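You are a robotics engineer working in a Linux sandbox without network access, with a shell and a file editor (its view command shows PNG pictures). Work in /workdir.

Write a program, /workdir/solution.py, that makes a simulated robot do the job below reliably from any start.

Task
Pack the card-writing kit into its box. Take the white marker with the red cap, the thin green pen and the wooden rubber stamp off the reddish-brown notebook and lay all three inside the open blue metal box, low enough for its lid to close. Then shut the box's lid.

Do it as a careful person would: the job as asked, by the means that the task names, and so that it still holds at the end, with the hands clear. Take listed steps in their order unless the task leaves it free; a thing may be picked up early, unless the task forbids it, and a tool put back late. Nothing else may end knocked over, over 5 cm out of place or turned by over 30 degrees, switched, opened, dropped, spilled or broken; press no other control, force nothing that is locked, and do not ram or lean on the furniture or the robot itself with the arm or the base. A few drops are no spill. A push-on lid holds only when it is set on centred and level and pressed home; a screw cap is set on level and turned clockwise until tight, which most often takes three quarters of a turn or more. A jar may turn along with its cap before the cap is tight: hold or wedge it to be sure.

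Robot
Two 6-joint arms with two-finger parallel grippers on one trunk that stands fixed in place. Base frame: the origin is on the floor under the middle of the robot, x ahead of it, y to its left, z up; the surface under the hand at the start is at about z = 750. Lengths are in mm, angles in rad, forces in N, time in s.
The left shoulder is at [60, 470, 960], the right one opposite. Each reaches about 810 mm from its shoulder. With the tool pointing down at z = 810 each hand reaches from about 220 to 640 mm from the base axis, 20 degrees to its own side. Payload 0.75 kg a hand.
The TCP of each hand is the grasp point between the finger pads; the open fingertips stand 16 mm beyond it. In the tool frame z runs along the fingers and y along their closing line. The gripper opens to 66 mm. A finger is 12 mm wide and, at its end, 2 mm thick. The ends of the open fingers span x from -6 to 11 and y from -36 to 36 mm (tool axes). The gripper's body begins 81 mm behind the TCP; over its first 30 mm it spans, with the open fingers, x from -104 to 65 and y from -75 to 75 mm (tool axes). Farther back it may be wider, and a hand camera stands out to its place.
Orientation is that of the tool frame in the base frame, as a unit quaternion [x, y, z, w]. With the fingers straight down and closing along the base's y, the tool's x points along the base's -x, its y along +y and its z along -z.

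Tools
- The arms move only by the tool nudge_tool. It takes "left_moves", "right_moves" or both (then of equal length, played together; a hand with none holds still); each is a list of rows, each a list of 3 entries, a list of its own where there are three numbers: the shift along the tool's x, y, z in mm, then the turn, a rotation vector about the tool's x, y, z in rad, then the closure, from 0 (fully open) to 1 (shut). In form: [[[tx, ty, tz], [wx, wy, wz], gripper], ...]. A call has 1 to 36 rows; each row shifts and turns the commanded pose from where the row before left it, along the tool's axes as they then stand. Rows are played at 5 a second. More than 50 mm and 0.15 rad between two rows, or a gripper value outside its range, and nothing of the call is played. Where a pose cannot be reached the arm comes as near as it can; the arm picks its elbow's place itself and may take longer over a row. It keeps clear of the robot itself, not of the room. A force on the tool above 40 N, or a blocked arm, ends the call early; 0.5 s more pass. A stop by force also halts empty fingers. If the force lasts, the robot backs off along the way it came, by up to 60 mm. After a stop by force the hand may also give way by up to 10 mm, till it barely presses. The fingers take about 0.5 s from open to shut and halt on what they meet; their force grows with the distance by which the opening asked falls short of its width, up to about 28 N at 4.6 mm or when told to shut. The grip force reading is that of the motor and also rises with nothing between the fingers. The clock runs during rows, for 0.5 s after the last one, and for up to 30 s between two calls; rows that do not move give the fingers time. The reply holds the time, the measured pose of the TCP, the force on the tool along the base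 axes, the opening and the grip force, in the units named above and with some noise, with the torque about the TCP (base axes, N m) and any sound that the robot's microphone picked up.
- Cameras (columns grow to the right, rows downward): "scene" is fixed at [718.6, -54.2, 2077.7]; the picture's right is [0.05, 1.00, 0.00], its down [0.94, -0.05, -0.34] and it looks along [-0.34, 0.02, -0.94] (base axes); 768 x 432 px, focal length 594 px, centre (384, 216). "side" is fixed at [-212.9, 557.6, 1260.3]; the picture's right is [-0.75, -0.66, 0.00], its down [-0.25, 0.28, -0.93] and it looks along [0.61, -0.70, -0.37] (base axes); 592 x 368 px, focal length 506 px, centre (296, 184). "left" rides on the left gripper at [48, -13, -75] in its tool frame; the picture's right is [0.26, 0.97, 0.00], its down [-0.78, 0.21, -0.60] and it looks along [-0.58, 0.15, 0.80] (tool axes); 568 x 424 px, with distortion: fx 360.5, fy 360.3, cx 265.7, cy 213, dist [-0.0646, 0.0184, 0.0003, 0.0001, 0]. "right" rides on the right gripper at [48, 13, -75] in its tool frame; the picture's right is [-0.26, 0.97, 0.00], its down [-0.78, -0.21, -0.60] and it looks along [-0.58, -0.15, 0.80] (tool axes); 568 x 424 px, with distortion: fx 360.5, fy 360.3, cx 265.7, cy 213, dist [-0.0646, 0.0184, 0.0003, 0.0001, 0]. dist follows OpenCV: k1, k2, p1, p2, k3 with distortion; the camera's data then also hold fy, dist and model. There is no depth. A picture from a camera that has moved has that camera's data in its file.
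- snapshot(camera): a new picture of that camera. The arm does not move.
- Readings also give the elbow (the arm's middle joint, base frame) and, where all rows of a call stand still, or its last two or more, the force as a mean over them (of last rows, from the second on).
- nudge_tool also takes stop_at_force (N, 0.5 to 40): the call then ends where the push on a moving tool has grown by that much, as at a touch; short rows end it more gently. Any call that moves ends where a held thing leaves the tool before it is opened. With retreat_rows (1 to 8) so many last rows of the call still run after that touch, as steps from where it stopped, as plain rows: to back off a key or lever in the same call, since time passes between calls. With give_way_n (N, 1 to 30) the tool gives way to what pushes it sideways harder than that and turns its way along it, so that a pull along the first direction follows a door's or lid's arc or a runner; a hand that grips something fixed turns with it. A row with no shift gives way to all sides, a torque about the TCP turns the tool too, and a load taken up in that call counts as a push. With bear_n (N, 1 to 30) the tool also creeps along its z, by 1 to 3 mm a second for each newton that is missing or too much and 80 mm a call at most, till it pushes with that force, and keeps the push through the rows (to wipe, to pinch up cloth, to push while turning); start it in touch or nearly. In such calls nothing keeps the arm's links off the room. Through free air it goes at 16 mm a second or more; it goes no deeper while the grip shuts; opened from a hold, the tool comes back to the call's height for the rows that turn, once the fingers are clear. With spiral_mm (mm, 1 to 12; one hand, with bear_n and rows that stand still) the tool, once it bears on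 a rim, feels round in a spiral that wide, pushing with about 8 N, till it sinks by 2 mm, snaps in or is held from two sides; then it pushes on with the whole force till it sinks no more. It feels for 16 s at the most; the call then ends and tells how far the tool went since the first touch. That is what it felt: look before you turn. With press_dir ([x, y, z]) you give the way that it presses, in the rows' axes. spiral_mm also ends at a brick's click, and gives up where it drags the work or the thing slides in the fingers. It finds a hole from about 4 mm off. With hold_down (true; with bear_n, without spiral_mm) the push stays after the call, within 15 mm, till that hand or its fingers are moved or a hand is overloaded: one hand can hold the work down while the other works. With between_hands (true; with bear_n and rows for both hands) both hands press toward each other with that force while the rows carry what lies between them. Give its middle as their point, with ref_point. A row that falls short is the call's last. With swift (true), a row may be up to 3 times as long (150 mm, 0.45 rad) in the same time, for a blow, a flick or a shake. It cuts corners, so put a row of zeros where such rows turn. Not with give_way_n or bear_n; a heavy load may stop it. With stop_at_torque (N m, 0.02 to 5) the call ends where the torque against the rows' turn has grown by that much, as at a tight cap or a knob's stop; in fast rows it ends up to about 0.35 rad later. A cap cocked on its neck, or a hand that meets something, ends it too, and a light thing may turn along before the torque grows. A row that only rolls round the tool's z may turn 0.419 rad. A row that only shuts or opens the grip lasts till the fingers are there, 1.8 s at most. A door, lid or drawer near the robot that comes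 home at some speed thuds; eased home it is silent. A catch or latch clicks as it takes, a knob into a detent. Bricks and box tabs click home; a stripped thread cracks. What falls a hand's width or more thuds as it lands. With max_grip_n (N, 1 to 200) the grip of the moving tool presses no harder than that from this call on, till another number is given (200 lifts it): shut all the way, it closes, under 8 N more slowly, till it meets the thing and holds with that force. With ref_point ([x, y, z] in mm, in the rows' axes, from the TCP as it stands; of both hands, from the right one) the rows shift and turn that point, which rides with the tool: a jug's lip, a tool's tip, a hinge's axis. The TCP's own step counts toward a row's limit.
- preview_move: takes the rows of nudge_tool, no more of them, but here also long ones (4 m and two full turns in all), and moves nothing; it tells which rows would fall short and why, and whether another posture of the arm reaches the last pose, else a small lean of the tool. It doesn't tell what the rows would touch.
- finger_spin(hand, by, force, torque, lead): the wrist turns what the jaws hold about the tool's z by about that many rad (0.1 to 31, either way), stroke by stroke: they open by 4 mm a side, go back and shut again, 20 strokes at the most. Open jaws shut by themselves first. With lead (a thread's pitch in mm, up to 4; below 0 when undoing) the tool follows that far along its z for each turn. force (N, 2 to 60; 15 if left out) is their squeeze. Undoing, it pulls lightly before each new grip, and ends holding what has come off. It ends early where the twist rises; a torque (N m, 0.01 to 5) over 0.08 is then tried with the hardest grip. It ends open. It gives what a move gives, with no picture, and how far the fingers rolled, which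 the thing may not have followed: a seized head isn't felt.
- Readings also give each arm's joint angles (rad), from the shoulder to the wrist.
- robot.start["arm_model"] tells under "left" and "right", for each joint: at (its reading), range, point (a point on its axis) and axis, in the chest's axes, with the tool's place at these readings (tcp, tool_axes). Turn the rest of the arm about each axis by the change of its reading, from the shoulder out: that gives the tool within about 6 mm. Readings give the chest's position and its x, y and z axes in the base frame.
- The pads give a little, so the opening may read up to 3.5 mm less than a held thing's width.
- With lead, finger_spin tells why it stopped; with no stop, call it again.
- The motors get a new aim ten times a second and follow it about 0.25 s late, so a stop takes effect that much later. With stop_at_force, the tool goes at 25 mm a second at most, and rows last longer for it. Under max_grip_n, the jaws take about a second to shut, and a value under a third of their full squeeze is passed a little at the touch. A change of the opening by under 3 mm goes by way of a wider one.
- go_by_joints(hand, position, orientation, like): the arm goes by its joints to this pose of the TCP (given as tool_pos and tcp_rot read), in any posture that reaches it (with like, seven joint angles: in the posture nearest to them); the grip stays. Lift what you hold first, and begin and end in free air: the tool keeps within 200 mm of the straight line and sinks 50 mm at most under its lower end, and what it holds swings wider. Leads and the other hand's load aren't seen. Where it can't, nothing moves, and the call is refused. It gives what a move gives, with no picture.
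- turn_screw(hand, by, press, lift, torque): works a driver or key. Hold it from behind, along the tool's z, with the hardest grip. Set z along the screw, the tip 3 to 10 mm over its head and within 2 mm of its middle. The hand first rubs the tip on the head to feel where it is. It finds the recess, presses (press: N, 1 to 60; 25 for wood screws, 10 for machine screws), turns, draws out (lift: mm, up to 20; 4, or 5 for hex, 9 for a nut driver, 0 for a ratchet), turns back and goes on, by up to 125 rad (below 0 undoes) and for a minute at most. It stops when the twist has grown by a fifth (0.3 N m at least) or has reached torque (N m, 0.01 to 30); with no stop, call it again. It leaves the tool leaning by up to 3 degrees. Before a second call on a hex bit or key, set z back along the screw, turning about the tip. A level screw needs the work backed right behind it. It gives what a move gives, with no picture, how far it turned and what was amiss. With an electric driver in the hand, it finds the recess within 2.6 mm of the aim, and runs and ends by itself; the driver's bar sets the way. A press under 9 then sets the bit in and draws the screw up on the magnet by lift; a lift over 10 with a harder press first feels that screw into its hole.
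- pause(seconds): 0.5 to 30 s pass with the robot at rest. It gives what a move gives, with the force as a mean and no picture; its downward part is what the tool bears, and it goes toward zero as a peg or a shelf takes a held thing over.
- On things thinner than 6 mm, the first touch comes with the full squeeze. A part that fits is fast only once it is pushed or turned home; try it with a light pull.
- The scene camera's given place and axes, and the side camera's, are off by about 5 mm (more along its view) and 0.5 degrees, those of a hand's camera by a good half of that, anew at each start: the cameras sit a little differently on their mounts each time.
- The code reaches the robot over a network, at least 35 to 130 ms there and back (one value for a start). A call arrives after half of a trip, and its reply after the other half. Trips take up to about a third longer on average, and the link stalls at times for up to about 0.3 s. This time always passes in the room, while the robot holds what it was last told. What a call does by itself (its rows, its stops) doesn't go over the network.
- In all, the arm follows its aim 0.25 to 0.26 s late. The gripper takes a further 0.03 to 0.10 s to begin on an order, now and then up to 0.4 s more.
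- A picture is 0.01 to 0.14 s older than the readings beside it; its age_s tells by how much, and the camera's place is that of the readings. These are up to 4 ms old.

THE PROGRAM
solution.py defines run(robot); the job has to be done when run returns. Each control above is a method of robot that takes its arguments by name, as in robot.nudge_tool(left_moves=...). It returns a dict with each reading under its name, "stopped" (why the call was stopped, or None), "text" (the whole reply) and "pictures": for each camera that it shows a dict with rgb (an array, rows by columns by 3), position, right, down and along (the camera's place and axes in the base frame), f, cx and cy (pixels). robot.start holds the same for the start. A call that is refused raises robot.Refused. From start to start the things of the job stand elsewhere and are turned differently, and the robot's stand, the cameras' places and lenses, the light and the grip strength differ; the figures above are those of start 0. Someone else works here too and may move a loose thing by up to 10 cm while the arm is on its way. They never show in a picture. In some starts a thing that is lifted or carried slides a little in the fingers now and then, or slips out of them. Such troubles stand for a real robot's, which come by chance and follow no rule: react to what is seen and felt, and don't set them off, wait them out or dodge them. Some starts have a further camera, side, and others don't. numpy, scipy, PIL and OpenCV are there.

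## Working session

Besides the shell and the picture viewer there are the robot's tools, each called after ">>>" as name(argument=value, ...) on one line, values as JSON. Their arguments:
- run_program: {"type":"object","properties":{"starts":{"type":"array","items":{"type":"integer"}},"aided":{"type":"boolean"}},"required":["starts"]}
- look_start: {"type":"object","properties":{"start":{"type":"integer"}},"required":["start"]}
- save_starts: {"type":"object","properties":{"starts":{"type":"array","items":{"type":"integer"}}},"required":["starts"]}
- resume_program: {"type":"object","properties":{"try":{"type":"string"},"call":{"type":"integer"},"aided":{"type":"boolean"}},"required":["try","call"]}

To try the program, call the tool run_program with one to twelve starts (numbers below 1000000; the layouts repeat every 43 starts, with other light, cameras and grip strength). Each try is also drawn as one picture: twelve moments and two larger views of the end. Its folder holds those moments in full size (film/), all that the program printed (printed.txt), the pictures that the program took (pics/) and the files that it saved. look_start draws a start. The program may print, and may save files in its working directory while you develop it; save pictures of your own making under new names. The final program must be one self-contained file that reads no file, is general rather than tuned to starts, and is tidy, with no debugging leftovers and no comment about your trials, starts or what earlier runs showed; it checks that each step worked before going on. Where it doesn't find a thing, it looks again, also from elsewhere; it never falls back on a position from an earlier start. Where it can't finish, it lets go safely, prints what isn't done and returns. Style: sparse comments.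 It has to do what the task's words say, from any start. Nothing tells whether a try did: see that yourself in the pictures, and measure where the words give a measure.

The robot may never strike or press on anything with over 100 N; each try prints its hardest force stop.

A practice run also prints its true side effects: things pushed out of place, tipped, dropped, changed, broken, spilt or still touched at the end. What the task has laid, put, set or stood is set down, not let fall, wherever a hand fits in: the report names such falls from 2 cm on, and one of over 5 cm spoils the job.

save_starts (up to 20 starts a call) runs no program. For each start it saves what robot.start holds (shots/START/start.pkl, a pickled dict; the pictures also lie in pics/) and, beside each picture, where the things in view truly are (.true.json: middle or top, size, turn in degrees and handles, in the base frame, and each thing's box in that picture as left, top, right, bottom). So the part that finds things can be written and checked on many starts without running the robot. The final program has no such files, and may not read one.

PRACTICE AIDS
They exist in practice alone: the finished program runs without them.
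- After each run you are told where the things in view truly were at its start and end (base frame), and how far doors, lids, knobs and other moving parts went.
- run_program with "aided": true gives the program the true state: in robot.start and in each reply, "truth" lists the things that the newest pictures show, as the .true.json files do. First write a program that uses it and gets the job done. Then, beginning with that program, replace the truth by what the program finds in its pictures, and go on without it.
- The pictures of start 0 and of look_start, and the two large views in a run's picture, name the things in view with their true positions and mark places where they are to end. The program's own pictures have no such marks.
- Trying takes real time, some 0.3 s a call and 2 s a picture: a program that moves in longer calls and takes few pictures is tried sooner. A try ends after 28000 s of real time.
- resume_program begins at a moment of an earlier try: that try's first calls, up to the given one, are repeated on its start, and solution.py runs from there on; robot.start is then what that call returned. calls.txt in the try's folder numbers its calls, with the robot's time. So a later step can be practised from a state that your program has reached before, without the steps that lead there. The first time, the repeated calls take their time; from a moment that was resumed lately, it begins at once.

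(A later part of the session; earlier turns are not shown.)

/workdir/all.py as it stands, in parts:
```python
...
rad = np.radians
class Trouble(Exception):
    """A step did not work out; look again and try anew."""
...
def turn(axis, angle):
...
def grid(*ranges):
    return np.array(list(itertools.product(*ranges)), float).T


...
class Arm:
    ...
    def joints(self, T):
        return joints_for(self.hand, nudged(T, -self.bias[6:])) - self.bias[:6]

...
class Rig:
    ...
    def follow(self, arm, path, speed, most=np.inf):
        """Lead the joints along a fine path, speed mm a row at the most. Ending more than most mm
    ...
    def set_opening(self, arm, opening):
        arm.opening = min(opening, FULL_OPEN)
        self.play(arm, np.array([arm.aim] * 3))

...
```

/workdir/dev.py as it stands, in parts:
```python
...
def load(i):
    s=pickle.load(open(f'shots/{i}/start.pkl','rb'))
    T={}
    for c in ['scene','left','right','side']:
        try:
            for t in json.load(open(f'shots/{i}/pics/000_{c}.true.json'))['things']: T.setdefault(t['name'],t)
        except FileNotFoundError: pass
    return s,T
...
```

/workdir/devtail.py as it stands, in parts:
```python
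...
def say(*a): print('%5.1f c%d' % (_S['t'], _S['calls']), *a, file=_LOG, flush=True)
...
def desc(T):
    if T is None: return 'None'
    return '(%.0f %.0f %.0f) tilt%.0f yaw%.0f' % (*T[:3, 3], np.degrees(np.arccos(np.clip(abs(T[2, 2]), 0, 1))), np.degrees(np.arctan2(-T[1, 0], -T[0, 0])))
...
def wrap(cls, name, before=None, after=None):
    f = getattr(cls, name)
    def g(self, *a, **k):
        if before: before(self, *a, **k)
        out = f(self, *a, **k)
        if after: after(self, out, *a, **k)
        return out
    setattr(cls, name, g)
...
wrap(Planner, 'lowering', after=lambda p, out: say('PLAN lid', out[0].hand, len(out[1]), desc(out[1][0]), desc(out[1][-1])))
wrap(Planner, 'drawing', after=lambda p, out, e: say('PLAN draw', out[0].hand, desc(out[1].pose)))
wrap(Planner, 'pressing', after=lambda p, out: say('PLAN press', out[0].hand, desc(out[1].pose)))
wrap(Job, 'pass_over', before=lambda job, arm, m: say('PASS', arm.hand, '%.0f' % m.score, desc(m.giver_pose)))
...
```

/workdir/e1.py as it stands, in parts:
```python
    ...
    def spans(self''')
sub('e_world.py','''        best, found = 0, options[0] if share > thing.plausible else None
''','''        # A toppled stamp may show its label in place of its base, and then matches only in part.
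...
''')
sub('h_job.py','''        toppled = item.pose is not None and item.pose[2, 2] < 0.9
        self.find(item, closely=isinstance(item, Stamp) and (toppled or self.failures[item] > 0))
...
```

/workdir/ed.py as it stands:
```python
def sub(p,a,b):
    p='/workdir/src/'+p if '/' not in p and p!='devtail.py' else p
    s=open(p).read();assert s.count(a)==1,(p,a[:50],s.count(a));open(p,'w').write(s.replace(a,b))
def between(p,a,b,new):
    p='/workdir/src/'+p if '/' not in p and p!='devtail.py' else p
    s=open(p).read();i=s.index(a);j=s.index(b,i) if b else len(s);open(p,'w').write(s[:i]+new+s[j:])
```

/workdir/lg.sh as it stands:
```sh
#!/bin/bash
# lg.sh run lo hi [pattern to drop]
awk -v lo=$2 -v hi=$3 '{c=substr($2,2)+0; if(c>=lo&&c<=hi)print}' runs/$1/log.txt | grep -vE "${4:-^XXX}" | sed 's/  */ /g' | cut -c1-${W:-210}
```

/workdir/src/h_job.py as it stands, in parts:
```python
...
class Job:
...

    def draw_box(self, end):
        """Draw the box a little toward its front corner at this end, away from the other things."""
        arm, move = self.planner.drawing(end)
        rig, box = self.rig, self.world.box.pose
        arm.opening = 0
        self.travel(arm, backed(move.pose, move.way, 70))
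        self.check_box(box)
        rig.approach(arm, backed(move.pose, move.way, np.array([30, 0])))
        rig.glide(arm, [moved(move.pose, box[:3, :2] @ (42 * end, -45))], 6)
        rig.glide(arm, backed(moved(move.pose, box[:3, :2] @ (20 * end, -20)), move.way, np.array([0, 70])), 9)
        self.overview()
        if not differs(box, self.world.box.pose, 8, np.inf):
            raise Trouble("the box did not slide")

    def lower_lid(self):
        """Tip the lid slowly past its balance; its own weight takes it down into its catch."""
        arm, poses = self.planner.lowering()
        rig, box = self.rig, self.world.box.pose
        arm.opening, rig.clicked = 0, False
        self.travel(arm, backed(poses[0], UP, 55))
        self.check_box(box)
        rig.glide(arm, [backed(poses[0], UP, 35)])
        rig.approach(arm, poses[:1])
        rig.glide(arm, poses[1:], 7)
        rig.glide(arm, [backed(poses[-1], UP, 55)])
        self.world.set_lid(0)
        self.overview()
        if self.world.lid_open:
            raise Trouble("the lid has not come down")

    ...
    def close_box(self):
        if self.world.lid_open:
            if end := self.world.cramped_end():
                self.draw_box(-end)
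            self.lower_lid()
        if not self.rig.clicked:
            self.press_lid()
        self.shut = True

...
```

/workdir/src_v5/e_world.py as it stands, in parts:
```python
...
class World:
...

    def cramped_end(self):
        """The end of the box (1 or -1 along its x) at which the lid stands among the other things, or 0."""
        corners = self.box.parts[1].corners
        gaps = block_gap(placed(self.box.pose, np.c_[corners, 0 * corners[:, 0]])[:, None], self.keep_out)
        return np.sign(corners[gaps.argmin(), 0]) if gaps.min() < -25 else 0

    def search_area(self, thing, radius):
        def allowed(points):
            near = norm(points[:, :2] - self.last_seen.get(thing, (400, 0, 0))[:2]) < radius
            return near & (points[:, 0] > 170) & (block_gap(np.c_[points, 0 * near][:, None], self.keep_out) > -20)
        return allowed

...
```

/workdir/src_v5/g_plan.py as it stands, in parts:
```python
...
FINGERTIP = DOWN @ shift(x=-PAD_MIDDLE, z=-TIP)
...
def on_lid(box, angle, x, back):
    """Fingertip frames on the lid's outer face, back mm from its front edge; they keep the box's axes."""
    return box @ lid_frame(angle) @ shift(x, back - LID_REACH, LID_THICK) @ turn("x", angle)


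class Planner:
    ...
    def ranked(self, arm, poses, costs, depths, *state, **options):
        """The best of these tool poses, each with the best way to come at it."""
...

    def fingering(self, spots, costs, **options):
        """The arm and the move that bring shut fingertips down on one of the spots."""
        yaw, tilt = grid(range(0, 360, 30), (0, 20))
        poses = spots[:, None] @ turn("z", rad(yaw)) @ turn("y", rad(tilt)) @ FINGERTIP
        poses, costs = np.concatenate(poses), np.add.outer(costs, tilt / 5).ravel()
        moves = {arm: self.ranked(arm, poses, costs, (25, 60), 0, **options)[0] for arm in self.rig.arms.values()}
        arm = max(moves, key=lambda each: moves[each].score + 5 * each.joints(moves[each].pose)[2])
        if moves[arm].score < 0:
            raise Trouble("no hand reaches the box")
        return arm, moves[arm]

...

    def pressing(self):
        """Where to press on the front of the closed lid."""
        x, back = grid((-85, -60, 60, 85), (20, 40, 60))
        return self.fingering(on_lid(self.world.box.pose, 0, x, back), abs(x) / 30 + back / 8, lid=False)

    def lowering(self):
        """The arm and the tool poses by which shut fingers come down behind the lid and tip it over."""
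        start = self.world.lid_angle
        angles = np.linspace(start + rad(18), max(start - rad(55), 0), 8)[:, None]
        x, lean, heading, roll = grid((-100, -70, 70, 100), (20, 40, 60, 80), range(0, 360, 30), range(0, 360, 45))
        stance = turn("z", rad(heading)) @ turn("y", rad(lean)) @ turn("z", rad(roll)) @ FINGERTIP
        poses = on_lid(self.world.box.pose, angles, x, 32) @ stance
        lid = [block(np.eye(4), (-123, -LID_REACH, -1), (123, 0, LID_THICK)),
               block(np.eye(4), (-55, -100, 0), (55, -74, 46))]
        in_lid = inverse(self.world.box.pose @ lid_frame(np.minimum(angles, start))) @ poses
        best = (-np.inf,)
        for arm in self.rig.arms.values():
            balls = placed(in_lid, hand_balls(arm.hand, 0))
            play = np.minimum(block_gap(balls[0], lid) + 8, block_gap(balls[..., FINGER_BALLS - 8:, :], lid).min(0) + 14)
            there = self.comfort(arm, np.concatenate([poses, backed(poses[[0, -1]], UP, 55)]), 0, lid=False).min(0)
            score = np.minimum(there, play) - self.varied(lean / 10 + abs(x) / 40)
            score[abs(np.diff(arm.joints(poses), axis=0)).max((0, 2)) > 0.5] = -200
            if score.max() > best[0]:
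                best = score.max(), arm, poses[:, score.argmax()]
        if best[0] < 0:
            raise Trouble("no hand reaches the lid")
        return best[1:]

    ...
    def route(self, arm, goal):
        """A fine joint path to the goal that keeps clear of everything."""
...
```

```bash
cd /workdir && python3 - <<'E'
from ed import *
between('h_job.py',"    def draw_box(self, end):","    def lower_lid(self):","")
sub('h_job.py',"""            if end := self.world.cramped_end():
                self.draw_box(-end)
""","")
between('e_world.py',"    def cramped_end(self):","    def search_area(","")
between('g_plan.py',"    def fingering(self","    def lowering(self):",'''    def pressing(self):
        """The arm and the move that bring shut fingertips down on the front of the closed lid."""
        x, back, yaw, tilt = grid((-85, -60, 60, 85), (20, 40, 60), range(0, 360, 30), (0, 20))
        poses = on_lid(self.world.box.pose, 0, x, back) @ turn("z", rad(yaw)) @ turn("y", rad(tilt)) @ FINGERTIP
        costs = abs(x) / 30 + back / 8 + tilt / 5
        moves = {arm: self.ranked(arm, poses, costs, (25, 60), 0, lid=False)[0] for arm in self.rig.arms.values()}
        arm = max(moves, key=lambda each: moves[each].score + 5 * each.joints(moves[each].pose)[2])
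        if moves[arm].score < 0:
            raise Trouble("no hand reaches the lid")
        return arm, moves[arm]

''')
sub('devtail.py',"""wrap(Planner, 'drawing', after=lambda p, out, e: say('PLAN draw', out[0].hand, desc(out[1].pose)))
""","")
E
cat > droptail.py <<'E'

# ---- experiment: let each item go once during its first carry
_dropped = set()
_travel = Job.travel
def _drop_travel(job, arm, goal):
    if arm.load and arm.load.name not in _dropped:
        _dropped.add(arm.load.name)
        rng = np.random.default_rng(int(abs(job.rig.robot.start['left_tool_pos'][0]) * 10) + len(_dropped))
        path = job.planner.route(arm, goal); k = int(len(path) * rng.uniform(0.25, 0.85))
        job.rig.follow(arm, path[:k], 26)
        say('DROP', arm.load.name, desc(arm.load_pose))
        job.rig.set_opening(arm, arm.grip.width + 14)
        job.rig.set_opening(arm, 0)
    _travel(job, arm, goal)
Job.travel = _drop_travel
E
python3 build.py && timeout 500 python3 mock.py 0 6 2>&1 | tail -4; python3 build.py devtail.py droptail.py
```

```text
1534 lines
The kit is packed and the lid is shut.
0 117 calls 1059 rows 58 s
The kit is packed and the lid is shut.
6 95 calls 955 rows 57 s
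1644 lines
```

>>> run_program(starts=[302,303,304,305,306,308,309,310], aided=true)

```text
start 302: the program ran to its end; ended at 487 s after 222 calls; force stops 0; side effects: pen was dropped, not set down; pen was let fall 10 cm into its place; picture: runs/023_start302/film.png
truly, at the start (base frame, mm): marker pen middle [420.0, 190.0, 773.0], turned -90.0 degrees; cash box middle [450.0, -61.0, 776.0], turned -179.0 degrees; rubber stamp middle [290.0, 190.0, 803.0], turned -90.0 degrees; pen middle [360.0, 190.0, 769.0], turned -90.0 degrees; cash box lid middle [452.0, -191.0, 884.0], turned to 105.0 degrees (shut 0.0, open 105.0); notebook middle [350.0, 190.0, 757.0], turned -90.0 degrees; large brocade gift tub middle [280.0, -270.0, 767.0], turned -90.0 degrees; small brocade gift tub middle [400.0, -270.0, 768.0], turned -90.0 degrees; lemon tart box middle [603.0, 246.0, 887.0], turned 5.0 degrees; prayer mat case middle [605.0, 339.0, 954.0], turned 21.0 degrees; white flower sprig middle [663.0, 233.0, 899.0], turned -82.0 degrees; white flower sprig middle [650.0, 288.0, 892.0], turned -81.0 degrees; leaf sprig middle [661.0, 284.0, 918.0], turned -81.0 degrees
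truly, at the end (base frame, mm): marker pen middle [421.0, -19.0, 763.0], turned 169.0 degrees; cash box middle [450.0, -61.0, 776.0], turned -179.0 degrees; rubber stamp middle [380.0, -58.0, 770.0], turned -179.0 degrees; pen middle [429.0, -117.0, 759.0], turned -171.0 degrees; cash box lid middle [450.0, -59.0, 826.0], turned to -0.0 degrees (shut 0.0, open 105.0); large brocade gift tub middle [280.0, -270.0, 767.0], turned -90.0 degrees; small brocade gift tub middle [400.0, -270.0, 768.0], turned -90.0 degrees; notebook middle [349.0, 192.0, 757.0], turned -89.0 degrees; lining cloth middle [340.0, -470.0, 756.0]; brown hamper middle [350.0, 570.0, 812.0], turned -90.0 degrees; prayer mat case middle [605.0, 339.0, 954.0], turned 21.0 degrees; brown hamper lid middle [350.0, 704.0, 971.0], turned to 110.0 degrees (shut 0.0, open 110.0); lemon tart box middle [603.0, 246.0, 887.0], turned 5.0 degrees; heat gun switch middle [572.0, -317.0, 804.0], slid to 0.0 (shut 0.0, open 21.0)
truly, parts that move: cash box lid turns from 0 (shut) to 105 (open) degrees: 105 at the start, -0 to 105 on the way, -0 at the end; brown hamper lid turns from 0 (shut) to 110 (open) degrees: 110 at the start, 110 to 110 on the way, 110 at the end; heat gun switch slides from 0 (shut) to 21 (open) mm: 0 at the start, 0 to 0 on the way, 0 at the end; packed hamper lid turns from 0 (shut) to 110 (open) degrees: 109.5 at the start, 109.5 to 109.5 on the way, 109.5 at the end
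Trying again: the marker slipped out.
Trying again: the left hand has met something.
Trying again: the left hand has met something.
Trying again: the pen slipped out.
Trying again: the stamp slipped out.
The kit is packed and the lid is shut.
sim 483 s, real 945 s, cpu 178 s, 222 calls

start 303: the program ran to its end; ended at 501 s after 221 calls; force stops 1, the hardest at 57 N; side effects: marker on the floor; marker was dropped, not set down; stamp was dropped, not set down; marker pen was let fall 74 cm into its place; rubber stamp was let fall 13 cm into its place; picture: runs/023_start303/film.png
truly, at the start (base frame, mm): marker pen middle [420.0, 190.0, 773.0], turned -90.0 degrees; cash box middle [326.0, -68.0, 776.0], turned -70.0 degrees; rubber stamp middle [290.0, 190.0, 803.0], turned -90.0 degrees; pen middle [360.0, 190.0, 769.0], turned -90.0 degrees; cash box lid middle [448.0, -24.0, 884.0], turned to 105.0 degrees (shut 0.0, open 105.0); notebook middle [350.0, 190.0, 757.0], turned -90.0 degrees; prayer mat case middle [605.0, 339.0, 954.0], turned 21.0 degrees; lemon tart box middle [603.0, 246.0, 887.0], turned 5.0 degrees; large brocade gift tub middle [280.0, -270.0, 767.0], turned -90.0 degrees; white flower sprig middle [663.0, 233.0, 899.0], turned -82.0 degrees; white flower sprig middle [650.0, 289.0, 892.0], turned -81.0 degrees; small brocade gift tub middle [400.0, -270.0, 768.0], turned -90.0 degrees; leaf sprig middle [661.0, 284.0, 918.0], turned -81.0 degrees; leaf sprig middle [682.0, 224.0, 894.0], turned -81.0 degrees; white flower sprig middle [697.0, 230.0, 901.0], turned -81.0 degrees; shrink film middle [676.0, 289.0, 903.0]
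truly, at the end (base frame, mm): marker pen middle [-138.0, 362.0, 8.0], turned 123.0 degrees; cash box middle [332.0, -81.0, 776.0], turned -70.0 degrees; rubber stamp middle [316.0, -101.0, 770.0], turned 8.0 degrees; pen middle [259.0, -63.0, 759.0], turned 114.0 degrees; cash box lid middle [454.0, -37.0, 884.0], turned to 105.0 degrees (shut 0.0, open 105.0); large brocade gift tub middle [280.0, -270.0, 767.0], turned -90.0 degrees; small brocade gift tub middle [400.0, -270.0, 768.0], turned -90.0 degrees; notebook middle [350.0, 190.0, 757.0], turned -90.0 degrees; lining cloth middle [340.0, -470.0, 756.0]; prayer mat case middle [605.0, 339.0, 954.0], turned 21.0 degrees; brown hamper middle [350.0, 570.0, 812.0], turned -90.0 degrees; lemon tart box middle [603.0, 246.0, 887.0], turned 5.0 degrees; brown hamper lid middle [350.0, 704.0, 971.0], turned to 110.0 degrees (shut 0.0, open 110.0); white flower sprig middle [650.0, 289.0, 892.0], turned -81.0 degrees
truly, parts that move: cash box lid turns from 0 (shut) to 105 (open) degrees: 105 at the start, 105 to 105 on the way, 105 at the end; brown hamper lid turns from 0 (shut) to 110 (open) degrees: 110 at the start, 110 to 110 on the way, 110 at the end; heat gun switch slides from 0 (shut) to 21 (open) mm: 0 at the start, 0 to 0 on the way, 0 at the end; packed hamper lid turns from 0 (shut) to 110 (open) degrees: 109.5 at the start, 109.5 to 109.5 on the way, 109.5 at the end
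Trying again: the marker is not where it was.
Trying again: the marker slipped out.
Trying again: the marker is not to be seen.
Trying again: the marker is not where it was.
Trying again: the marker is not where it was.
Trying again: the marker is not where it was.
Trying again: the pen slipped out.
Trying again: the left arm stopped: stopped in row 5 (left hand): the force on the tool passed its limit at 57 N (the readings are from after the stop); the commanded pose is now the measured one.
Trying again: the left hand has met something.
Trying again: the left hand has met something.
Trying again: the stamp slipped out.
Not done: the marker is not in the box; the lid is not shut.
sim 501 s, real 931 s, cpu 182 s, 221 calls

start 304: the program ran to its end; ended at 445 s after 196 calls; force stops 0; side effects: stamp on the floor; pen was dropped, not set down; stamp was dropped, not set down; pen was let fall 9 cm into its place; picture: runs/023_start304/film.png
truly, at the start (base frame, mm): marker pen middle [470.0, 190.0, 773.0], turned -90.0 degrees; cash box middle [447.0, -40.0, 776.0], turned -92.0 degrees; rubber stamp middle [340.0, 190.0, 803.0], turned -90.0 degrees; pen middle [410.0, 190.0, 769.0], turned -90.0 degrees; cash box lid middle [577.0, -45.0, 884.0], turned to 105.0 degrees (shut 0.0, open 105.0); notebook middle [400.0, 190.0, 757.0], turned -90.0 degrees; prayer mat case middle [655.0, 339.0, 954.0], turned 21.0 degrees; lemon tart box middle [653.0, 246.0, 887.0], turned 5.0 degrees; large brocade gift tub middle [330.0, -270.0, 767.0], turned -90.0 degrees; white flower sprig middle [713.0, 233.0, 899.0], turned -82.0 degrees; white flower sprig middle [700.0, 288.0, 892.0], turned -81.0 degrees; leaf sprig middle [711.0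, 284.0, 918.0], turned -81.0 degrees; small brocade gift tub middle [450.0, -270.0, 768.0], turned -90.0 degrees; leaf sprig middle [732.0, 224.0, 894.0], turned -81.0 degrees; white flower sprig middle [747.0, 229.0, 901.0], turned -81.0 degrees; shrink film middle [726.0, 288.0, 903.0]
truly, at the end (base frame, mm): marker pen middle [417.0, -5.0, 762.0], turned 90.0 degrees; cash box middle [447.0, -40.0, 776.0], turned -92.0 degrees; rubber stamp middle [33.0, 304.0, 22.0], turned 174.0 degrees; pen middle [467.0, -5.0, 759.0], turned -100.0 degrees; cash box lid middle [577.0, -45.0, 884.0], turned to 105.0 degrees (shut 0.0, open 105.0); large brocade gift tub middle [330.0, -270.0, 767.0], turned -90.0 degrees; notebook middle [400.0, 190.0, 757.0], turned -90.0 degrees; small brocade gift tub middle [450.0, -270.0, 768.0], turned -90.0 degrees; lining cloth middle [390.0, -470.0, 756.0]; brown hamper middle [400.0, 570.0, 812.0], turned -90.0 degrees
truly, parts that move: cash box lid turns from 0 (shut) to 105 (open) degrees: 105 at the start, 105 to 105 on the way, 105 at the end
Trying again: the marker slipped out.
Trying again: no hand gets the marker into the box.
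Trying again: the pen slipped out.
Trying again: the stamp slipped out.
Trying again: the stamp is not to be seen.
Trying again: the stamp is not to be seen.
Trying again: the stamp is not to be seen.
Trying again: the stamp is not to be seen.
Trying again: the stamp is not to be seen.
Not done: the stamp is not in the box; the lid is not shut.
sim 444 s, real 833 s, cpu 175 s, 196 calls

start 305: the program ran to its end; ended at 439 s after 208 calls; force stops 0; side effects: marker was dropped, not set down; marker pen was let fall 7 cm into its place; picture: runs/023_start305/film.png
truly, at the start (base frame, mm): marker pen middle [470.0, 140.0, 773.0], turned -90.0 degrees; cash box middle [441.0, -83.0, 776.0], turned 92.0 degrees; rubber stamp middle [340.0, 140.0, 803.0], turned -90.0 degrees; pen middle [410.0, 140.0, 769.0], turned -90.0 degrees; cash box lid middle [311.0, -89.0, 884.0], turned to 105.0 degrees (shut 0.0, open 105.0); notebook middle [400.0, 140.0, 757.0], turned -90.0 degrees; large brocade gift tub middle [330.0, -320.0, 767.0], turned -90.0 degrees; prayer mat case middle [655.0, 289.0, 954.0], turned 21.0 degrees; small brocade gift tub middle [450.0, -320.0, 768.0], turned -90.0 degrees; lemon tart box middle [653.0, 196.0, 887.0], turned 5.0 degrees
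truly, at the end (base frame, mm): marker pen middle [413.0, 101.0, 773.0], turned -61.0 degrees; cash box middle [441.0, -83.0, 776.0], turned 92.0 degrees; rubber stamp middle [428.0, -16.0, 770.0], turned 153.0 degrees; pen middle [463.0, -81.0, 760.0], turned 92.0 degrees; cash box lid middle [311.0, -89.0, 884.0], turned to 105.0 degrees (shut 0.0, open 105.0); large brocade gift tub middle [330.0, -320.0, 767.0], turned -90.0 degrees; small brocade gift tub middle [450.0, -320.0, 768.0], turned -90.0 degrees; notebook middle [400.0, 140.0, 757.0], turned -90.0 degrees; brown hamper middle [400.0, 520.0, 812.0], turned -90.0 degrees; brown hamper lid middle [400.0, 654.0, 971.0], turned to 110.0 degrees (shut 0.0, open 110.0); lining cloth middle [390.0, -520.0, 756.0]; prayer mat case middle [655.0, 289.0, 954.0], turned 21.0 degrees
truly, parts that move: cash box lid turns from 0 (shut) to 105 (open) degrees: 105 at the start, 105 to 105 on the way, 105 at the end; brown hamper lid turns from 0 (shut) to 110 (open) degrees: 110 at the start, 110 to 110 on the way, 110 at the end; heat gun switch slides from 0 (shut) to 21 (open) mm: 0 at the start, 0 to 0 on the way, 0 at the end
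Trying again: the marker slipped out.
Trying again: no hand gets the marker into the box.
Trying again: no hand gets the marker into the box.
Trying again: no hand gets the marker into the box.
Trying again: no hand gets the marker into the box.
Trying again: no hand gets the marker into the box.
Trying again: the pen slipped out.
Trying again: the stamp slipped out.
Not done: the marker is not in the box; the lid is not shut.
sim 439 s, real 876 s, cpu 154 s, 208 calls

start 306: the program ran to its end; ended at 602 s after 265 calls; force stops 6, the hardest at 40 N; side effects: cash box tipped; cash box was pushed out of place; pen was dropped, not set down; picture: runs/023_start306/film.png
truly, at the start (base frame, mm): marker pen middle [420.0, 140.0, 773.0], turned -90.0 degrees; cash box middle [352.0, -111.0, 776.0], turned -99.0 degrees; rubber stamp middle [290.0, 140.0, 803.0], turned -90.0 degrees; pen middle [360.0, 140.0, 769.0], turned -90.0 degrees; cash box lid middle [480.0, -132.0, 884.0], turned to 105.0 degrees (shut 0.0, open 105.0); notebook middle [350.0, 140.0, 757.0], turned -90.0 degrees; large brocade gift tub middle [280.0, -320.0, 767.0], turned -90.0 degrees; prayer mat case middle [605.0, 289.0, 954.0], turned 21.0 degrees; small brocade gift tub middle [400.0, -320.0, 768.0], turned -90.0 degrees; lemon tart box middle [603.0, 196.0, 887.0], turned 5.0 degrees; white flower sprig middle [663.0, 183.0, 899.0], turned -82.0 degrees; white flower sprig middle [650.0, 238.0, 892.0], turned -81.0 degrees; leaf sprig middle [661.0, 234.0, 918.0], turned -81.0 degrees; leaf sprig middle [682.0, 174.0, 894.0], turned -81.0 degrees; white flower sprig middle [697.0, 179.0, 901.0], turned -81.0 degrees
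truly, at the end (base frame, mm): marker pen middle [333.0, 57.0, 762.0], turned -4.0 degrees; cash box middle [315.0, -75.0, 829.0], turned -114.0 degrees; rubber stamp middle [454.0, -56.0, 782.0], turned 66.0 degrees; pen middle [275.0, 48.0, 754.0], turned -16.0 degrees; cash box lid middle [464.0, -140.0, 782.0], turned to 105.0 degrees (shut 0.0, open 105.0); large brocade gift tub middle [280.0, -320.0, 767.0], turned -90.0 degrees; small brocade gift tub middle [400.0, -320.0, 768.0], turned -90.0 degrees; notebook middle [349.0, 143.0, 757.0], turned -90.0 degrees; brown hamper middle [350.0, 520.0, 812.0], turned -90.0 degrees; brown hamper lid middle [350.0, 654.0, 971.0], turned to 110.0 degrees (shut 0.0, open 110.0); prayer mat case middle [605.0, 289.0, 954.0], turned 21.0 degrees; lining cloth middle [340.0, -520.0, 756.0]; lemon tart box middle [603.0, 196.0, 887.0], turned 5.0 degrees; heat gun switch middle [572.0, -367.0, 804.0], slid to 0.0 (shut 0.0, open 21.0)
truly, parts that move: cash box lid turns from 0 (shut) to 105 (open) degrees: 105 at the start, 105 to 105 on the way, 105 at the end; brown hamper lid turns from 0 (shut) to 110 (open) degrees: 110 at the start, 110 to 110 on the way, 110 at the end; heat gun switch slides from 0 (shut) to 21 (open) mm: 0 at the start, 0 to 0 on the way, 0 at the end; packed hamper lid turns from 0 (shut) to 110 (open) degrees: 109.5 at the start, 109.5 to 109.5 on the way, 109.5 at the end
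Trying again: the marker is not where it was.
Trying again: the marker slipped out.
Trying again: no hand gets the marker into the box.
Trying again: no hand gets the marker into the box.
Trying again: no hand gets the marker into the box.
Trying again: no hand gets the marker into the box.
Trying again: the pen slipped out.
Trying again: the left hand missed the pen.
Trying again: the pen is not where it was.
Trying again: the pen is not where it was.
Trying again: the left hand missed the pen.
Trying again: the right arm stopped: stopped in row 3 (right hand): the force on the tool passed its limit at 40 N (the readings are from after the stop); the commanded pose is now the measured one.
Trying again: the right arm stopped: stopped in row 4 (right hand): the force on the tool passed its limit at 40 N (the readings are from after the stop); the commanded pose is now the measured one.
Trying again: the right arm stopped: stopped in row 6 (right hand): the force on the tool passed its limit at 40 N (the readings are from after the stop); the commanded pose is now the measured one.
Trying again: the stamp slipped out.
Trying again: no hand gets the stamp into the box.
Trying again: the left hand has met something.
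Trying again: the left hand has met something.
Trying again: the left arm stopped: stopped in row 16 (left hand): the force on the tool passed its limit at 40 N (the readings are from after the stop); the commanded pose is now the measured one.
Trying again: the left arm stopped: stopped in row 4 (left hand): the force on the tool passed its limit at 40 N (the readings are from after the stop); the commanded pose is now the measured one.
Not done: the marker is not in the box; the pen is not in the box; the lid is not shut.
sim 602 s, real 1115 s, cpu 243 s, 265 calls

start 308: the program ran to its end; ended at 650 s after 263 calls; force stops 0; side effects: pen was dropped, not set down; stamp was dropped, not set down; marker was dropped, not set down; rubber stamp was let fall 16 cm into its place; picture: runs/023_start308/film.png
truly, at the start (base frame, mm): marker pen middle [470.0, 140.0, 773.0], turned -90.0 degrees; cash box middle [435.0, -87.0, 776.0], turned -23.0 degrees; rubber stamp middle [340.0, 140.0, 803.0], turned -90.0 degrees; pen middle [410.0, 140.0, 769.0], turned -90.0 degrees; cash box lid middle [485.0, 33.0, 884.0], turned to 105.0 degrees (shut 0.0, open 105.0); notebook middle [400.0, 140.0, 757.0], turned -90.0 degrees; large brocade gift tub middle [330.0, -320.0, 767.0], turned -90.0 degrees; small brocade gift tub middle [450.0, -320.0, 768.0], turned -90.0 degrees; prayer mat case middle [655.0, 289.0, 954.0], turned 21.0 degrees
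truly, at the end (base frame, mm): marker pen middle [457.0, -118.0, 763.0], turned 157.0 degrees; cash box middle [435.0, -87.0, 776.0], turned -23.0 degrees; rubber stamp middle [282.0, 81.0, 772.0], turned 109.0 degrees; pen middle [179.0, 36.0, 51.0], turned -82.0 degrees; cash box lid middle [485.0, 33.0, 884.0], turned to 105.0 degrees (shut 0.0, open 105.0); large brocade gift tub middle [330.0, -320.0, 767.0], turned -90.0 degrees; small brocade gift tub middle [450.0, -320.0, 768.0], turned -90.0 degrees; brown hamper middle [400.0, 520.0, 812.0], turned -90.0 degrees; notebook middle [400.0, 140.0, 757.0], turned -90.0 degrees; brown hamper lid middle [400.0, 654.0, 971.0], turned to 110.0 degrees (shut 0.0, open 110.0); lining cloth middle [390.0, -520.0, 756.0]; prayer mat case middle [655.0, 289.0, 954.0], turned 21.0 degrees
truly, parts that move: cash box lid turns from 0 (shut) to 105 (open) degrees: 105 at the start, 105 to 105 on the way, 105 at the end; brown hamper lid turns from 0 (shut) to 110 (open) degrees: 110 at the start, 110 to 110 on the way, 110 at the end; packed hamper lid turns from 0 (shut) to 110 (open) degrees: 109.5 at the start, 109.5 to 109.5 on the way, 109.5 at the end; heat gun switch slides from 0 (shut) to 21 (open) mm: 0 at the start, 0 to 0 on the way, 0 at the end
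Trying again: the marker slipped out.
Trying again: the pen slipped out.
Trying again: the pen is not to be seen.
Trying again: the pen is not to be seen.
Trying again: the pen is not to be seen.
Trying again: the pen is not to be seen.
Trying again: the pen is not to be seen.
Trying again: the stamp slipped out.
Trying again: no hand gets the stamp into the box.
Trying again: the stamp is not where it was.
Trying again: the stamp is not where it was.
Trying again: no hand gets the stamp into the box.
Trying again: no hand gets the stamp into the box.
Not done: the pen is not in the box; the stamp is not in the box; the lid is not shut.
sim 650 s, real 1257 s, cpu 251 s, 263 calls

start 309: the program ran to its end; ended at 596 s after 264 calls; force stops 0; side effects: stamp on the floor; stamp was dropped, not set down; picture: runs/023_start309/film.png
truly, at the start (base frame, mm): marker pen middle [470.0, 90.0, 773.0], turned -90.0 degrees; cash box middle [357.0, -157.0, 776.0], turned 96.0 degrees; rubber stamp middle [340.0, 90.0, 803.0], turned -90.0 degrees; pen middle [410.0, 90.0, 769.0], turned -90.0 degrees; cash box lid middle [228.0, -171.0, 884.0], turned to 105.0 degrees (shut 0.0, open 105.0); large brocade gift tub middle [330.0, -370.0, 767.0], turned -90.0 degrees; notebook middle [400.0, 90.0, 757.0], turned -90.0 degrees; small brocade gift tub middle [450.0, -370.0, 768.0], turned -90.0 degrees; prayer mat case middle [655.0, 239.0, 954.0], turned 21.0 degrees; lemon tart box middle [653.0, 146.0, 887.0], turned 5.0 degrees; heat gun switch middle [622.0, -417.0, 804.0], slid to 0.0 (shut 0.0, open 21.0); heat gun middle [693.0, -392.0, 782.0], turned 10.0 degrees; white flower sprig middle [713.0, 133.0, 899.0], turned -82.0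 degrees
truly, at the end (base frame, mm): marker pen middle [393.0, -188.0, 763.0], turned 95.0 degrees; cash box middle [357.0, -157.0, 776.0], turned 96.0 degrees; rubber stamp middle [431.0, 239.0, 16.0], turned -159.0 degrees; pen middle [363.0, -127.0, 758.0], turned 97.0 degrees; cash box lid middle [228.0, -171.0, 884.0], turned to 105.0 degrees (shut 0.0, open 105.0); large brocade gift tub middle [330.0, -370.0, 767.0], turned -90.0 degrees; brown hamper lid middle [400.0, 604.0, 971.0], turned to 110.0 degrees (shut 0.0, open 110.0); brown hamper middle [400.0, 470.0, 812.0], turned -90.0 degrees; small brocade gift tub middle [450.0, -370.0, 768.0], turned -90.0 degrees; notebook middle [400.0, 90.0, 757.0], turned -90.0 degrees
truly, parts that move: cash box lid turns from 0 (shut) to 105 (open) degrees: 105 at the start, 105 to 105 on the way, 105 at the end; heat gun switch slides from 0 (shut) to 21 (open) mm: 0 at the start, 0 to 0 on the way, 0 at the end; brown hamper lid turns from 0 (shut) to 110 (open) degrees: 110 at the start, 110 to 110 on the way, 110 at the end
Trying again: the marker slipped out.
Trying again: the pen slipped out.
Trying again: the stamp slipped out.
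Trying again: the stamp is not to be seen.
Trying again: the stamp is not to be seen.
Trying again: the stamp is not to be seen.
Trying again: the stamp is not to be seen.
Trying again: the stamp is not to be seen.
Not done: the stamp is not in the box; the lid is not shut.
sim 596 s, real 1051 s, cpu 186 s, 264 calls

start 310: the program ran to its end; ended at 440 s after 204 calls; force stops 0; side effects: none; picture: runs/023_start310/film.png
truly, at the start (base frame, mm): marker pen middle [420.0, 90.0, 773.0], turned -90.0 degrees; cash box middle [442.0, -162.0, 776.0], turned -171.0 degrees; rubber stamp middle [290.0, 90.0, 803.0], turned -90.0 degrees; pen middle [360.0, 90.0, 769.0], turned -90.0 degrees; cash box lid middle [463.0, -290.0, 884.0], turned to 105.0 degrees (shut 0.0, open 105.0); notebook middle [350.0, 90.0, 757.0], turned -90.0 degrees; large brocade gift tub middle [280.0, -370.0, 767.0], turned -90.0 degrees; small brocade gift tub middle [400.0, -370.0, 768.0], turned -90.0 degrees; prayer mat case middle [605.0, 239.0, 954.0], turned 21.0 degrees; lemon tart box middle [603.0, 146.0, 887.0], turned 5.0 degrees; white flower sprig middle [663.0, 133.0, 899.0], turned -82.0 degrees; white flower sprig middle [650.0, 189.0, 892.0], turned -81.0 degrees; leaf sprig middle [661.0, 184.0, 918.0], turned -81.0 degrees; leaf sprig middle [682.0, 124.0, 894.0], turned -81.0 degrees; white flower sprig middle [697.0, 130.0, 901.0], turned -81.0 degrees; shrink film middle [676.0, 189.0, 903.0]
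truly, at the end (base frame, mm): marker pen middle [400.0, -137.0, 763.0], turned 12.0 degrees; cash box middle [442.0, -162.0, 776.0], turned -171.0 degrees; rubber stamp middle [396.0, -194.0, 770.0], turned -80.0 degrees; pen middle [464.0, -155.0, 759.0], turned 10.0 degrees; cash box lid middle [442.0, -160.0, 826.0], turned to -0.0 degrees (shut 0.0, open 105.0); large brocade gift tub middle [280.0, -370.0, 767.0], turned -90.0 degrees; brown hamper middle [350.0, 470.0, 812.0], turned -90.0 degrees; small brocade gift tub middle [400.0, -370.0, 768.0], turned -90.0 degrees; notebook middle [350.0, 90.0, 757.0], turned -90.0 degrees; prayer mat case middle [605.0, 239.0, 954.0], turned 21.0 degrees; lining cloth middle [340.0, -570.0, 756.0]
truly, parts that move: cash box lid turns from 0 (shut) to 105 (open) degrees: 105 at the start, -0 to 105 on the way, -0 at the end; heat gun switch slides from 0 (shut) to 21 (open) mm: 0 at the start, 0 to 0 on the way, 0 at the end
Trying again: the marker slipped out.
Trying again: the pen slipped out.
Trying again: the stamp slipped out.
The kit is packed and the lid is shut.
sim 435 s, real 835 s, cpu 149 s, 204 calls
```

```bash
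cd /workdir; grep -H "DROP" runs/023*/log.txt | sed 's/runs.023_start//; s/.log.txt//' | cut -c1-100; W=200 ./lg.sh 023_start306 20 150 'step|opening|follow|look|TEXT stopped' | grep -vE "survey" | cut -c1-150 | head -70
```

```text
302: 64.5 c28 DROP marker (390 122 860) tilt18 yaw-85
302:324.2 c138 DROP pen (433 -42 873) tilt11 yaw-173
302:366.5 c155 DROP stamp (294 43 861) tilt49 yaw-20
303: 84.9 c35 DROP marker (274 171 944) tilt33 yaw-159
303:282.7 c118 DROP pen (320 96 909) tilt7 yaw-103
303:492.7 c216 DROP stamp (290 4 877) tilt39 yaw-31
304: 59.8 c27 DROP marker (427 140 892) tilt26 yaw-29
304:212.6 c109 DROP pen (439 54 874) tilt10 yaw-100
304:256.1 c126 DROP stamp (292 117 831) tilt23 yaw-11
305: 61.5 c27 DROP marker (414 87 870) tilt13 yaw-86
305:152.4 c70 DROP pen (408 65 919) tilt18 yaw-121
305:332.5 c147 DROP stamp (359 81 862) tilt59 yaw-160
306: 80.5 c37 DROP marker (388 77 865) tilt2 yaw-97
306:154.8 c77 DROP pen (367 16 874) tilt1 yaw-94
306:435.0 c197 DROP stamp (398 54 942) tilt22 yaw-113
308: 64.5 c26 DROP marker (412 211 935) tilt26 yaw-148
308:242.9 c113 DROP pen (298 128 990) tilt18 yaw117
308:427.5 c195 DROP stamp (331 138 917) tilt60 yaw141
309: 58.1 c22 DROP marker (373 46 889) tilt26 yaw-72
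309:206.1 c99 DROP pen (335 37 877) tilt37 yaw-144
309:346.1 c164 DROP stamp (314 -22 866) tilt51 yaw-177
310: 57.2 c21 DROP marker (361 63 876) tilt37 yaw-50
310:194.3 c98 DROP pen (324 15 857) tilt22 yaw-127
310:319.8 c151 DROP stamp (285 25 856) tilt47 yaw155
 58.5 c20 marker (386 144 773) tilt0 yaw-96
 76.1 c35 HOLD left off [-6. 4. -2.4 -1.4 -1.4 0.5]
 78.5 c36 SET_DOWN left
 80.5 c37 DROP marker (388 77 865) tilt2 yaw-97
 82.3 c38 TEXT None ['heard: thud']
 83.7 c39 TROUBLE the marker slipped out
 84.8 c40 TROUBLE the marker slipped out
 84.8 c40 LET GO (388 77 865) tilt2 yaw-97
 90.2 c42 truth b (352 -111 776) -99.0 | l (480 -132 884) None | n (350 140 757) -90.0 | m (393 75 773) -96.0 | p (359 141 769) -89.0 | s (290 140 803
 90.2 c44 TROUBLE no hand gets the marker into the box
 90.2 c45 truth b (352 -111 776) -99.0 | l (480 -132 884) None | n (350 140 757) -90.0 | m (393 75 773) -96.0 | p (359 141 769) -89.0 | s (290 140 803
 90.2 c47 TROUBLE no hand gets the marker into the box
 90.2 c48 truth b (352 -111 776) -99.0 | l (480 -132 884) None | n (350 140 757) -90.0 | m (393 75 773) -96.0 | p (359 141 769) -89.0 | s (290 140 803
 90.2 c50 TROUBLE no hand gets the marker into the box
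 90.2 c51 truth b (352 -111 776) -99.0 | l (480 -132 884) None | n (350 140 757) -90.0 | m (393 75 773) -96.0 | p (359 141 769) -89.0 | s (290 140 803
 90.2 c53 TROUBLE no hand gets the marker into the box
 90.2 c54 truth b (352 -111 776) -99.0 | l (480 -132 884) None | n (350 140 757) -90.0 | m (393 75 773) -96.0 | p (359 141 769) -89.0 | s (290 140 803
 90.2 c56 PLAN pen left pick 14 (354 175 780) tilt15 yaw91
126.6 c58 truth b (352 -111 776) -99.0 | l (480 -132 884) None | n (350 140 757) -90.0 | m (393 75 773) -96.0 | p (359 141 769) -89.0 | s (290 140 803
126.6 c59 pen (354 140 769) tilt0 yaw-88
133.1 c61 pen (354 141 769) tilt0 yaw-89
149.9 c75 HOLD left off [-5. 4.5 -4. -1.3 -1.5 -0.5]
152.3 c76 SET_DOWN left
154.8 c77 DROP pen (367 16 874) tilt1 yaw-94
158.4 c79 TROUBLE the pen slipped out
159.6 c80 TROUBLE the pen slipped out
159.6 c80 LET GO (367 16 874) tilt1 yaw-94
164.9 c82 truth b (352 -111 776) -99.0 | l (480 -132 884) None | n (350 140 757) -90.0 | m (394 75 773) -96.0 | p (376 43 794) -92.0 | s (290 140 803)
164.9 c84 PLAN pen left pick 3 (372 50 766) tilt15 yaw88
179.7 c86 truth b (352 -111 776) -99.0 | l (480 -132 884) None | n (350 140 757) -90.0 | m (394 75 773) -96.0 | p (376 43 794) -92.0 | s (290 140 803)
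179.7 c87 pen (369 45 755) tilt0 yaw-93
185.9 c89 pen (367 47 755) tilt0 yaw-94
208.0 c107 TROUBLE the left hand missed the pen
213.4 c109 truth b (352 -111 776) -99.0 | l (480 -132 884) None | n (349 143 757) -90.0 | m (374 86 773) -96.0 | p (366 68 785) -62.0 | s (289 143 803
213.4 c111 PLAN pen left pick 8 (368 54 768) tilt15 yaw-62
224.7 c113 truth b (352 -111 776) -99.0 | l (480 -132 884) None | n (349 143 757) -90.0 | m (374 86 773) -96.0 | p (366 68 785) -62.0 | s (289 143 803
224.7 c114 pen (371 55 755) tilt0 yaw-59
232.3 c116 pen (372 50 769) tilt0 yaw-63
232.3 c116 TROUBLE the pen is not where it was
240.3 c119 truth b (352 -111 776) -99.0 | l (480 -132 884) None | n (349 143 757) -90.0 | m (374 86 773) -96.0 | p (366 68 785) -62.0 | s (289 143 803
240.3 c121 PLAN pen left pick 7 (368 57 782) tilt15 yaw-59
251.9 c123 truth b (352 -111 776) -99.0 | l (480 -132 884) None | n (349 143 757) -90.0 | m (374 86 773) -96.0 | p (366 68 785) -62.0 | s (289 143 803
251.9 c124 pen (367 59 769) tilt0 yaw-58
257.7 c126 pen (372 52 769) tilt0 yaw-59
257.7 c126 TROUBLE the pen is not where it was
265.0 c129 truth b (352 -111 776) -99.0 | l (480 -132 884) None | n (349 143 757) -90.0 | m (374 86 773) -96.0 | p (366 68 785) -62.0 | s (289 143 803
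265.0 c131 PLAN pen left pick 8 (370 54 780) tilt0 yaw-59
276.1 c133 truth b (352 -111 776) -99.0 | l (480 -132 884) None | n (349 143 757) -90.0 | m (374 86 773) -96.0 | p (366 68 785) -62.0 | s (289 143 803
276.1 c134 pen (364 63 769) tilt0 yaw-61
282.4 c136 pen (368 60 769) tilt0 yaw-57
293.5 c141 TROUBLE the left hand missed the pen
296.9 c143 truth b (352 -111 776) -99.0 | l (480 -132 884) None | n (349 143 757) -90.0 | m (356 77 772) -46.0 | p (330 21 756) -12.0 | s (289 143 803
296.9 c146 truth b (352 -111 776) -99.0 | l (480 -132 884) None | n (349 143 757) -90.0 | m (356 77 772) -46.0 | p (330 21 756) -12.0 | s (289 143 803
308.2 c148 pen (322 20 755) tilt0 yaw-4
```

View /workdir/runs/023_start306/film.png

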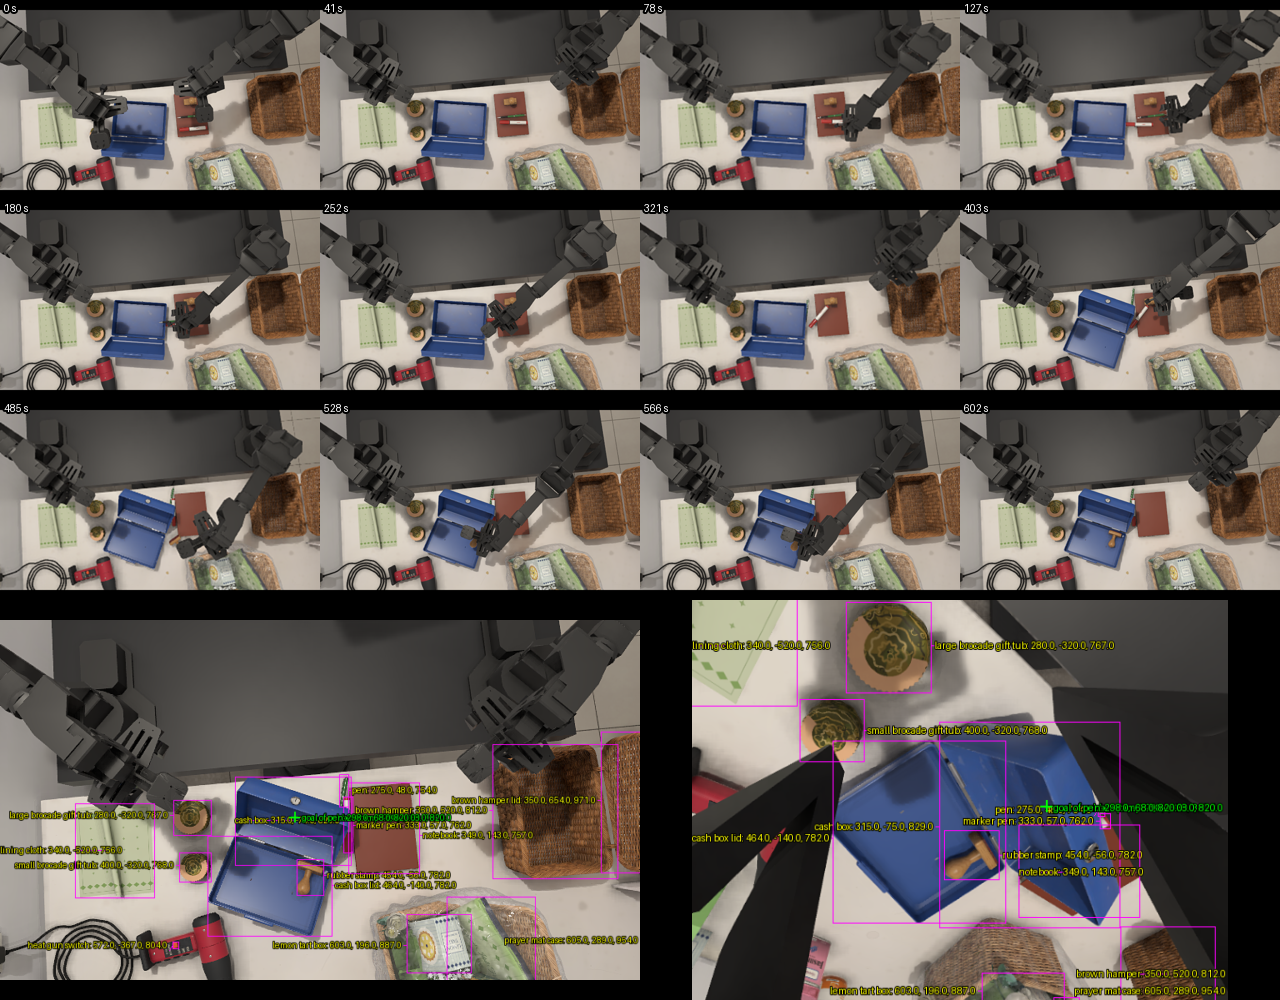

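```bash
cd /workdir && W=230 ./lg.sh 023_start306 146 182 'step|opening|TEXT stopped' | cut -c1-230; grep -h "c4[12] " runs/023_start306/log.txt | grep -E "survey|look" | cut -c1-260
```

```text
296.9 c146 survey lid 105 b (346 -110 750) tilt0 yaw81 0.97/1.00 | n (344 142 750) tilt0 yaw-0 0.95/1.00 | m (350 80 759) tilt0 yaw-46 0.91/1.00 | s (283 142 764) tilt0 yaw90 1.00/1.00
296.9 c146 truth b (352 -111 776) -99.0 | l (480 -132 884) None | n (349 143 757) -90.0 | m (356 77 772) -46.0 | p (330 21 756) -12.0 | s (289 143 803) -90.0
308.2 c147 follow l (290 64 1004) tilt1 yaw0 miss [ 2.1 3.5 4.1 -0.2 -0.7 0. ] w 65.8 F [-9.8, 18.3, -5.4]
308.2 c148 look left True (289 64 1004) tilt1 yaw0 innov [-0.8 -0.1 -0.3 -0.3 0.2 0.2] dq [-0.5 -0. 0.2 1.5 0.7 -1.5] c [-3.2 -4. -1.2 0. 0.1 0.4] b 0.95/0.36 n 0.93/0.79 m 0.84/1.00 p 0.74/0.57 s 1.00/1.00
308.2 c148 pen (322 20 755) tilt0 yaw-4
313.0 c149 follow l (214 298 1066) tilt0 yaw-55 miss [-0.8 -2.3 -3.6 0.2 0.4 0.1] w 65.8 F [8.8, -11.1, 6.4]
316.2 c150 follow r (340 -11 1005) tilt1 yaw70 miss [ 0.4 3.3 4.8 0.6 -0.2 0.4] w 65.9 F [-17.3, -27.3, -11.0]
316.2 c151 look right True (342 -9 1007) tilt1 yaw70 innov [ 1.7 1.4 2.6 0. -0. -0.1] dq [ 0.4 -0.3 0.6 -0.9 0.4 -1.3] c [-4.2 -2.9 -0.1 -0. 0. 0.1] b 0.96/0.25 n 0.92/0.79 m 0.84/1.00 s 0.00/0.00
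316.2 c151 pen None
321.2 c152 follow r (213 -301 1069) tilt1 yaw55 miss [-2.5 -0.5 -1.4 -0.7 0.1 -0.2] w 65.9 F [6.4, 9.1, 7.3]
323.7 c153 follow l (339 136 1004) tilt0 yaw-70 miss [-1.3 0.1 4.1 -0. -0.4 -0.2] w 65.8 F [-9.9, 11.1, -4.2]
323.7 c154 look left True (340 137 1004) tilt1 yaw-70 innov [ 1. 0.3 -0.3 0.1 -0.2 -0.1] dq [-0.6 -0. 0.2 1.5 0.7 -1.5] c [-2.3 -3.4 -1.6 0.2 -0.1 0.3] b 0.95/0.48 n 0.90/0.59 m 0.16/0.94 p 0.89/0.75 s 1.00/0.19
323.7 c154 pen (324 23 755) tilt0 yaw-12
323.7 c154 PLAN pen right pick 11 (351 18 766) tilt0 yaw168
333.8 c155 follow l (214 301 1065) tilt1 yaw-55 miss [-0.8 0.6 -4.6 0.1 0.7 0.1] w 65.8 F [7.1, -9.8, 5.3]
338.4 c156 follow r (352 22 852) tilt1 yaw168 miss [ 1.6 4.2 6.3 0.8 -0.2 0.2] w 37.9 F [-13.9, -24.4, 1.0]
338.4 c157 survey lid 105 b (346 -111 750) tilt0 yaw81 0.98/0.77 | n (344 143 750) tilt0 yaw-0 1.00/0.82 | p (324 23 755) tilt0 yaw-12 -0.01/0.01 | s (283 142 764) tilt0 yaw89 1.00/1.00
338.4 c157 truth b (352 -111 776) -99.0 | l (480 -132 884) None | n (349 143 757) -90.0 | m (356 77 772) -46.0 | p (330 21 756) -12.0 | s (289 143 803) -90.0
338.4 c158 look right True (353 24 853) tilt1 yaw168 innov [ 0.8 1.9 0.7 -0.1 0.1 -0.1] dq [ 0.4 -0.4 0.5 -0.8 0.6 -1.3] c [-3.2 -1. -0.9 -0.1 0. 0.1] b 0.90/0.10 n 0.88/0.36 p 0.61/0.64 s 0.80/0.17
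338.4 c158 pen (324 21 755) tilt0 yaw-12
344.8 c159 follow r (351 13 798) tilt1 yaw168 miss [-0.8 -1.7 0.3 -0.5 -0.3 0. ] w 37.9 F [2.6, 4.9, 5.3]
344.8 c160 look right True (350 13 798) tilt1 yaw168 innov [-0.1 0.1 -0.1 -0. -0. 0.1] dq [ 0.4 -0.4 0.5 -0.9 0.6 -1.3] c [-3.3 -0.9 -1. -0.1 0.1 0.2] b 0.93/0.13 n 0.62/0.33 p 0.00/0.11 s 0.86/0.27
344.8 c160 pen (324 21 755) tilt0 yaw-12
347.6 c161 follow r (350 14 772) tilt0 yaw168 miss [-1.3 -1.3 -3.1 -0.1 0.2 0.1] w 37.9 F [-3.3, -4.7, 4.3]
348.9 c162 follow r (354 19 772) tilt1 yaw168 miss [ 2.2 3.5 2.1 0.4 -0.3 -0.4] w 37.9 F [-14.1, -24.5, 4.3]
365.5 c174 HOLD right off [ 2.3 0.3 -5.2 -0.9 -0.1 0.1]
368.0 c175 follow r (353 11 835) tilt2 yaw169 miss [ -1. -3. -11.7 -1.2 1. 1. ] w 11.1 F [-0.5, -4.9, -16.7]
368.0 c175 SET_DOWN right
369.3 c176 TROUBLE the right arm stopped: stopped in row 3 (right hand): the force on the tool passed its limit at 40 N (the readings are from after the stop); the commanded pose is now the measured one
373.8 c178 TROUBLE the right arm stopped: stopped in row 13 (right hand): the force on the tool passed its limit at 40 N (the readings are from after the stop); the commanded pose is now the measured one
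373.8 c178 SET_DOWN right
375.6 c179 TROUBLE the right arm stopped: stopped in row 4 (right hand): the force on the tool passed its limit at 40 N (the readings are from after the stop); the commanded pose is now the measured one
376.9 c180 SET_DOWN right
378.7 c181 TROUBLE the right arm stopped: stopped in row 6 (right hand): the force on the tool passed its limit at 40 N (the readings are from after the stop); the commanded pose is now the measured one
379.9 c182 TROUBLE the pen slipped out
379.9 c182 LET GO (314 52 844) tilt2 yaw-26
 90.2 c42 survey lid 105 b (346 -110 750) tilt0 yaw81 0.97/1.00 | n (344 140 750) tilt0 yaw0 0.96/1.00 | m (389 77 759) tilt0 yaw-96 0.89/1.00 | p (354 139 769) tilt0 yaw-88 0.93/1.00 | s (284 138 764) tilt0 yaw91 1.00/1.00
```

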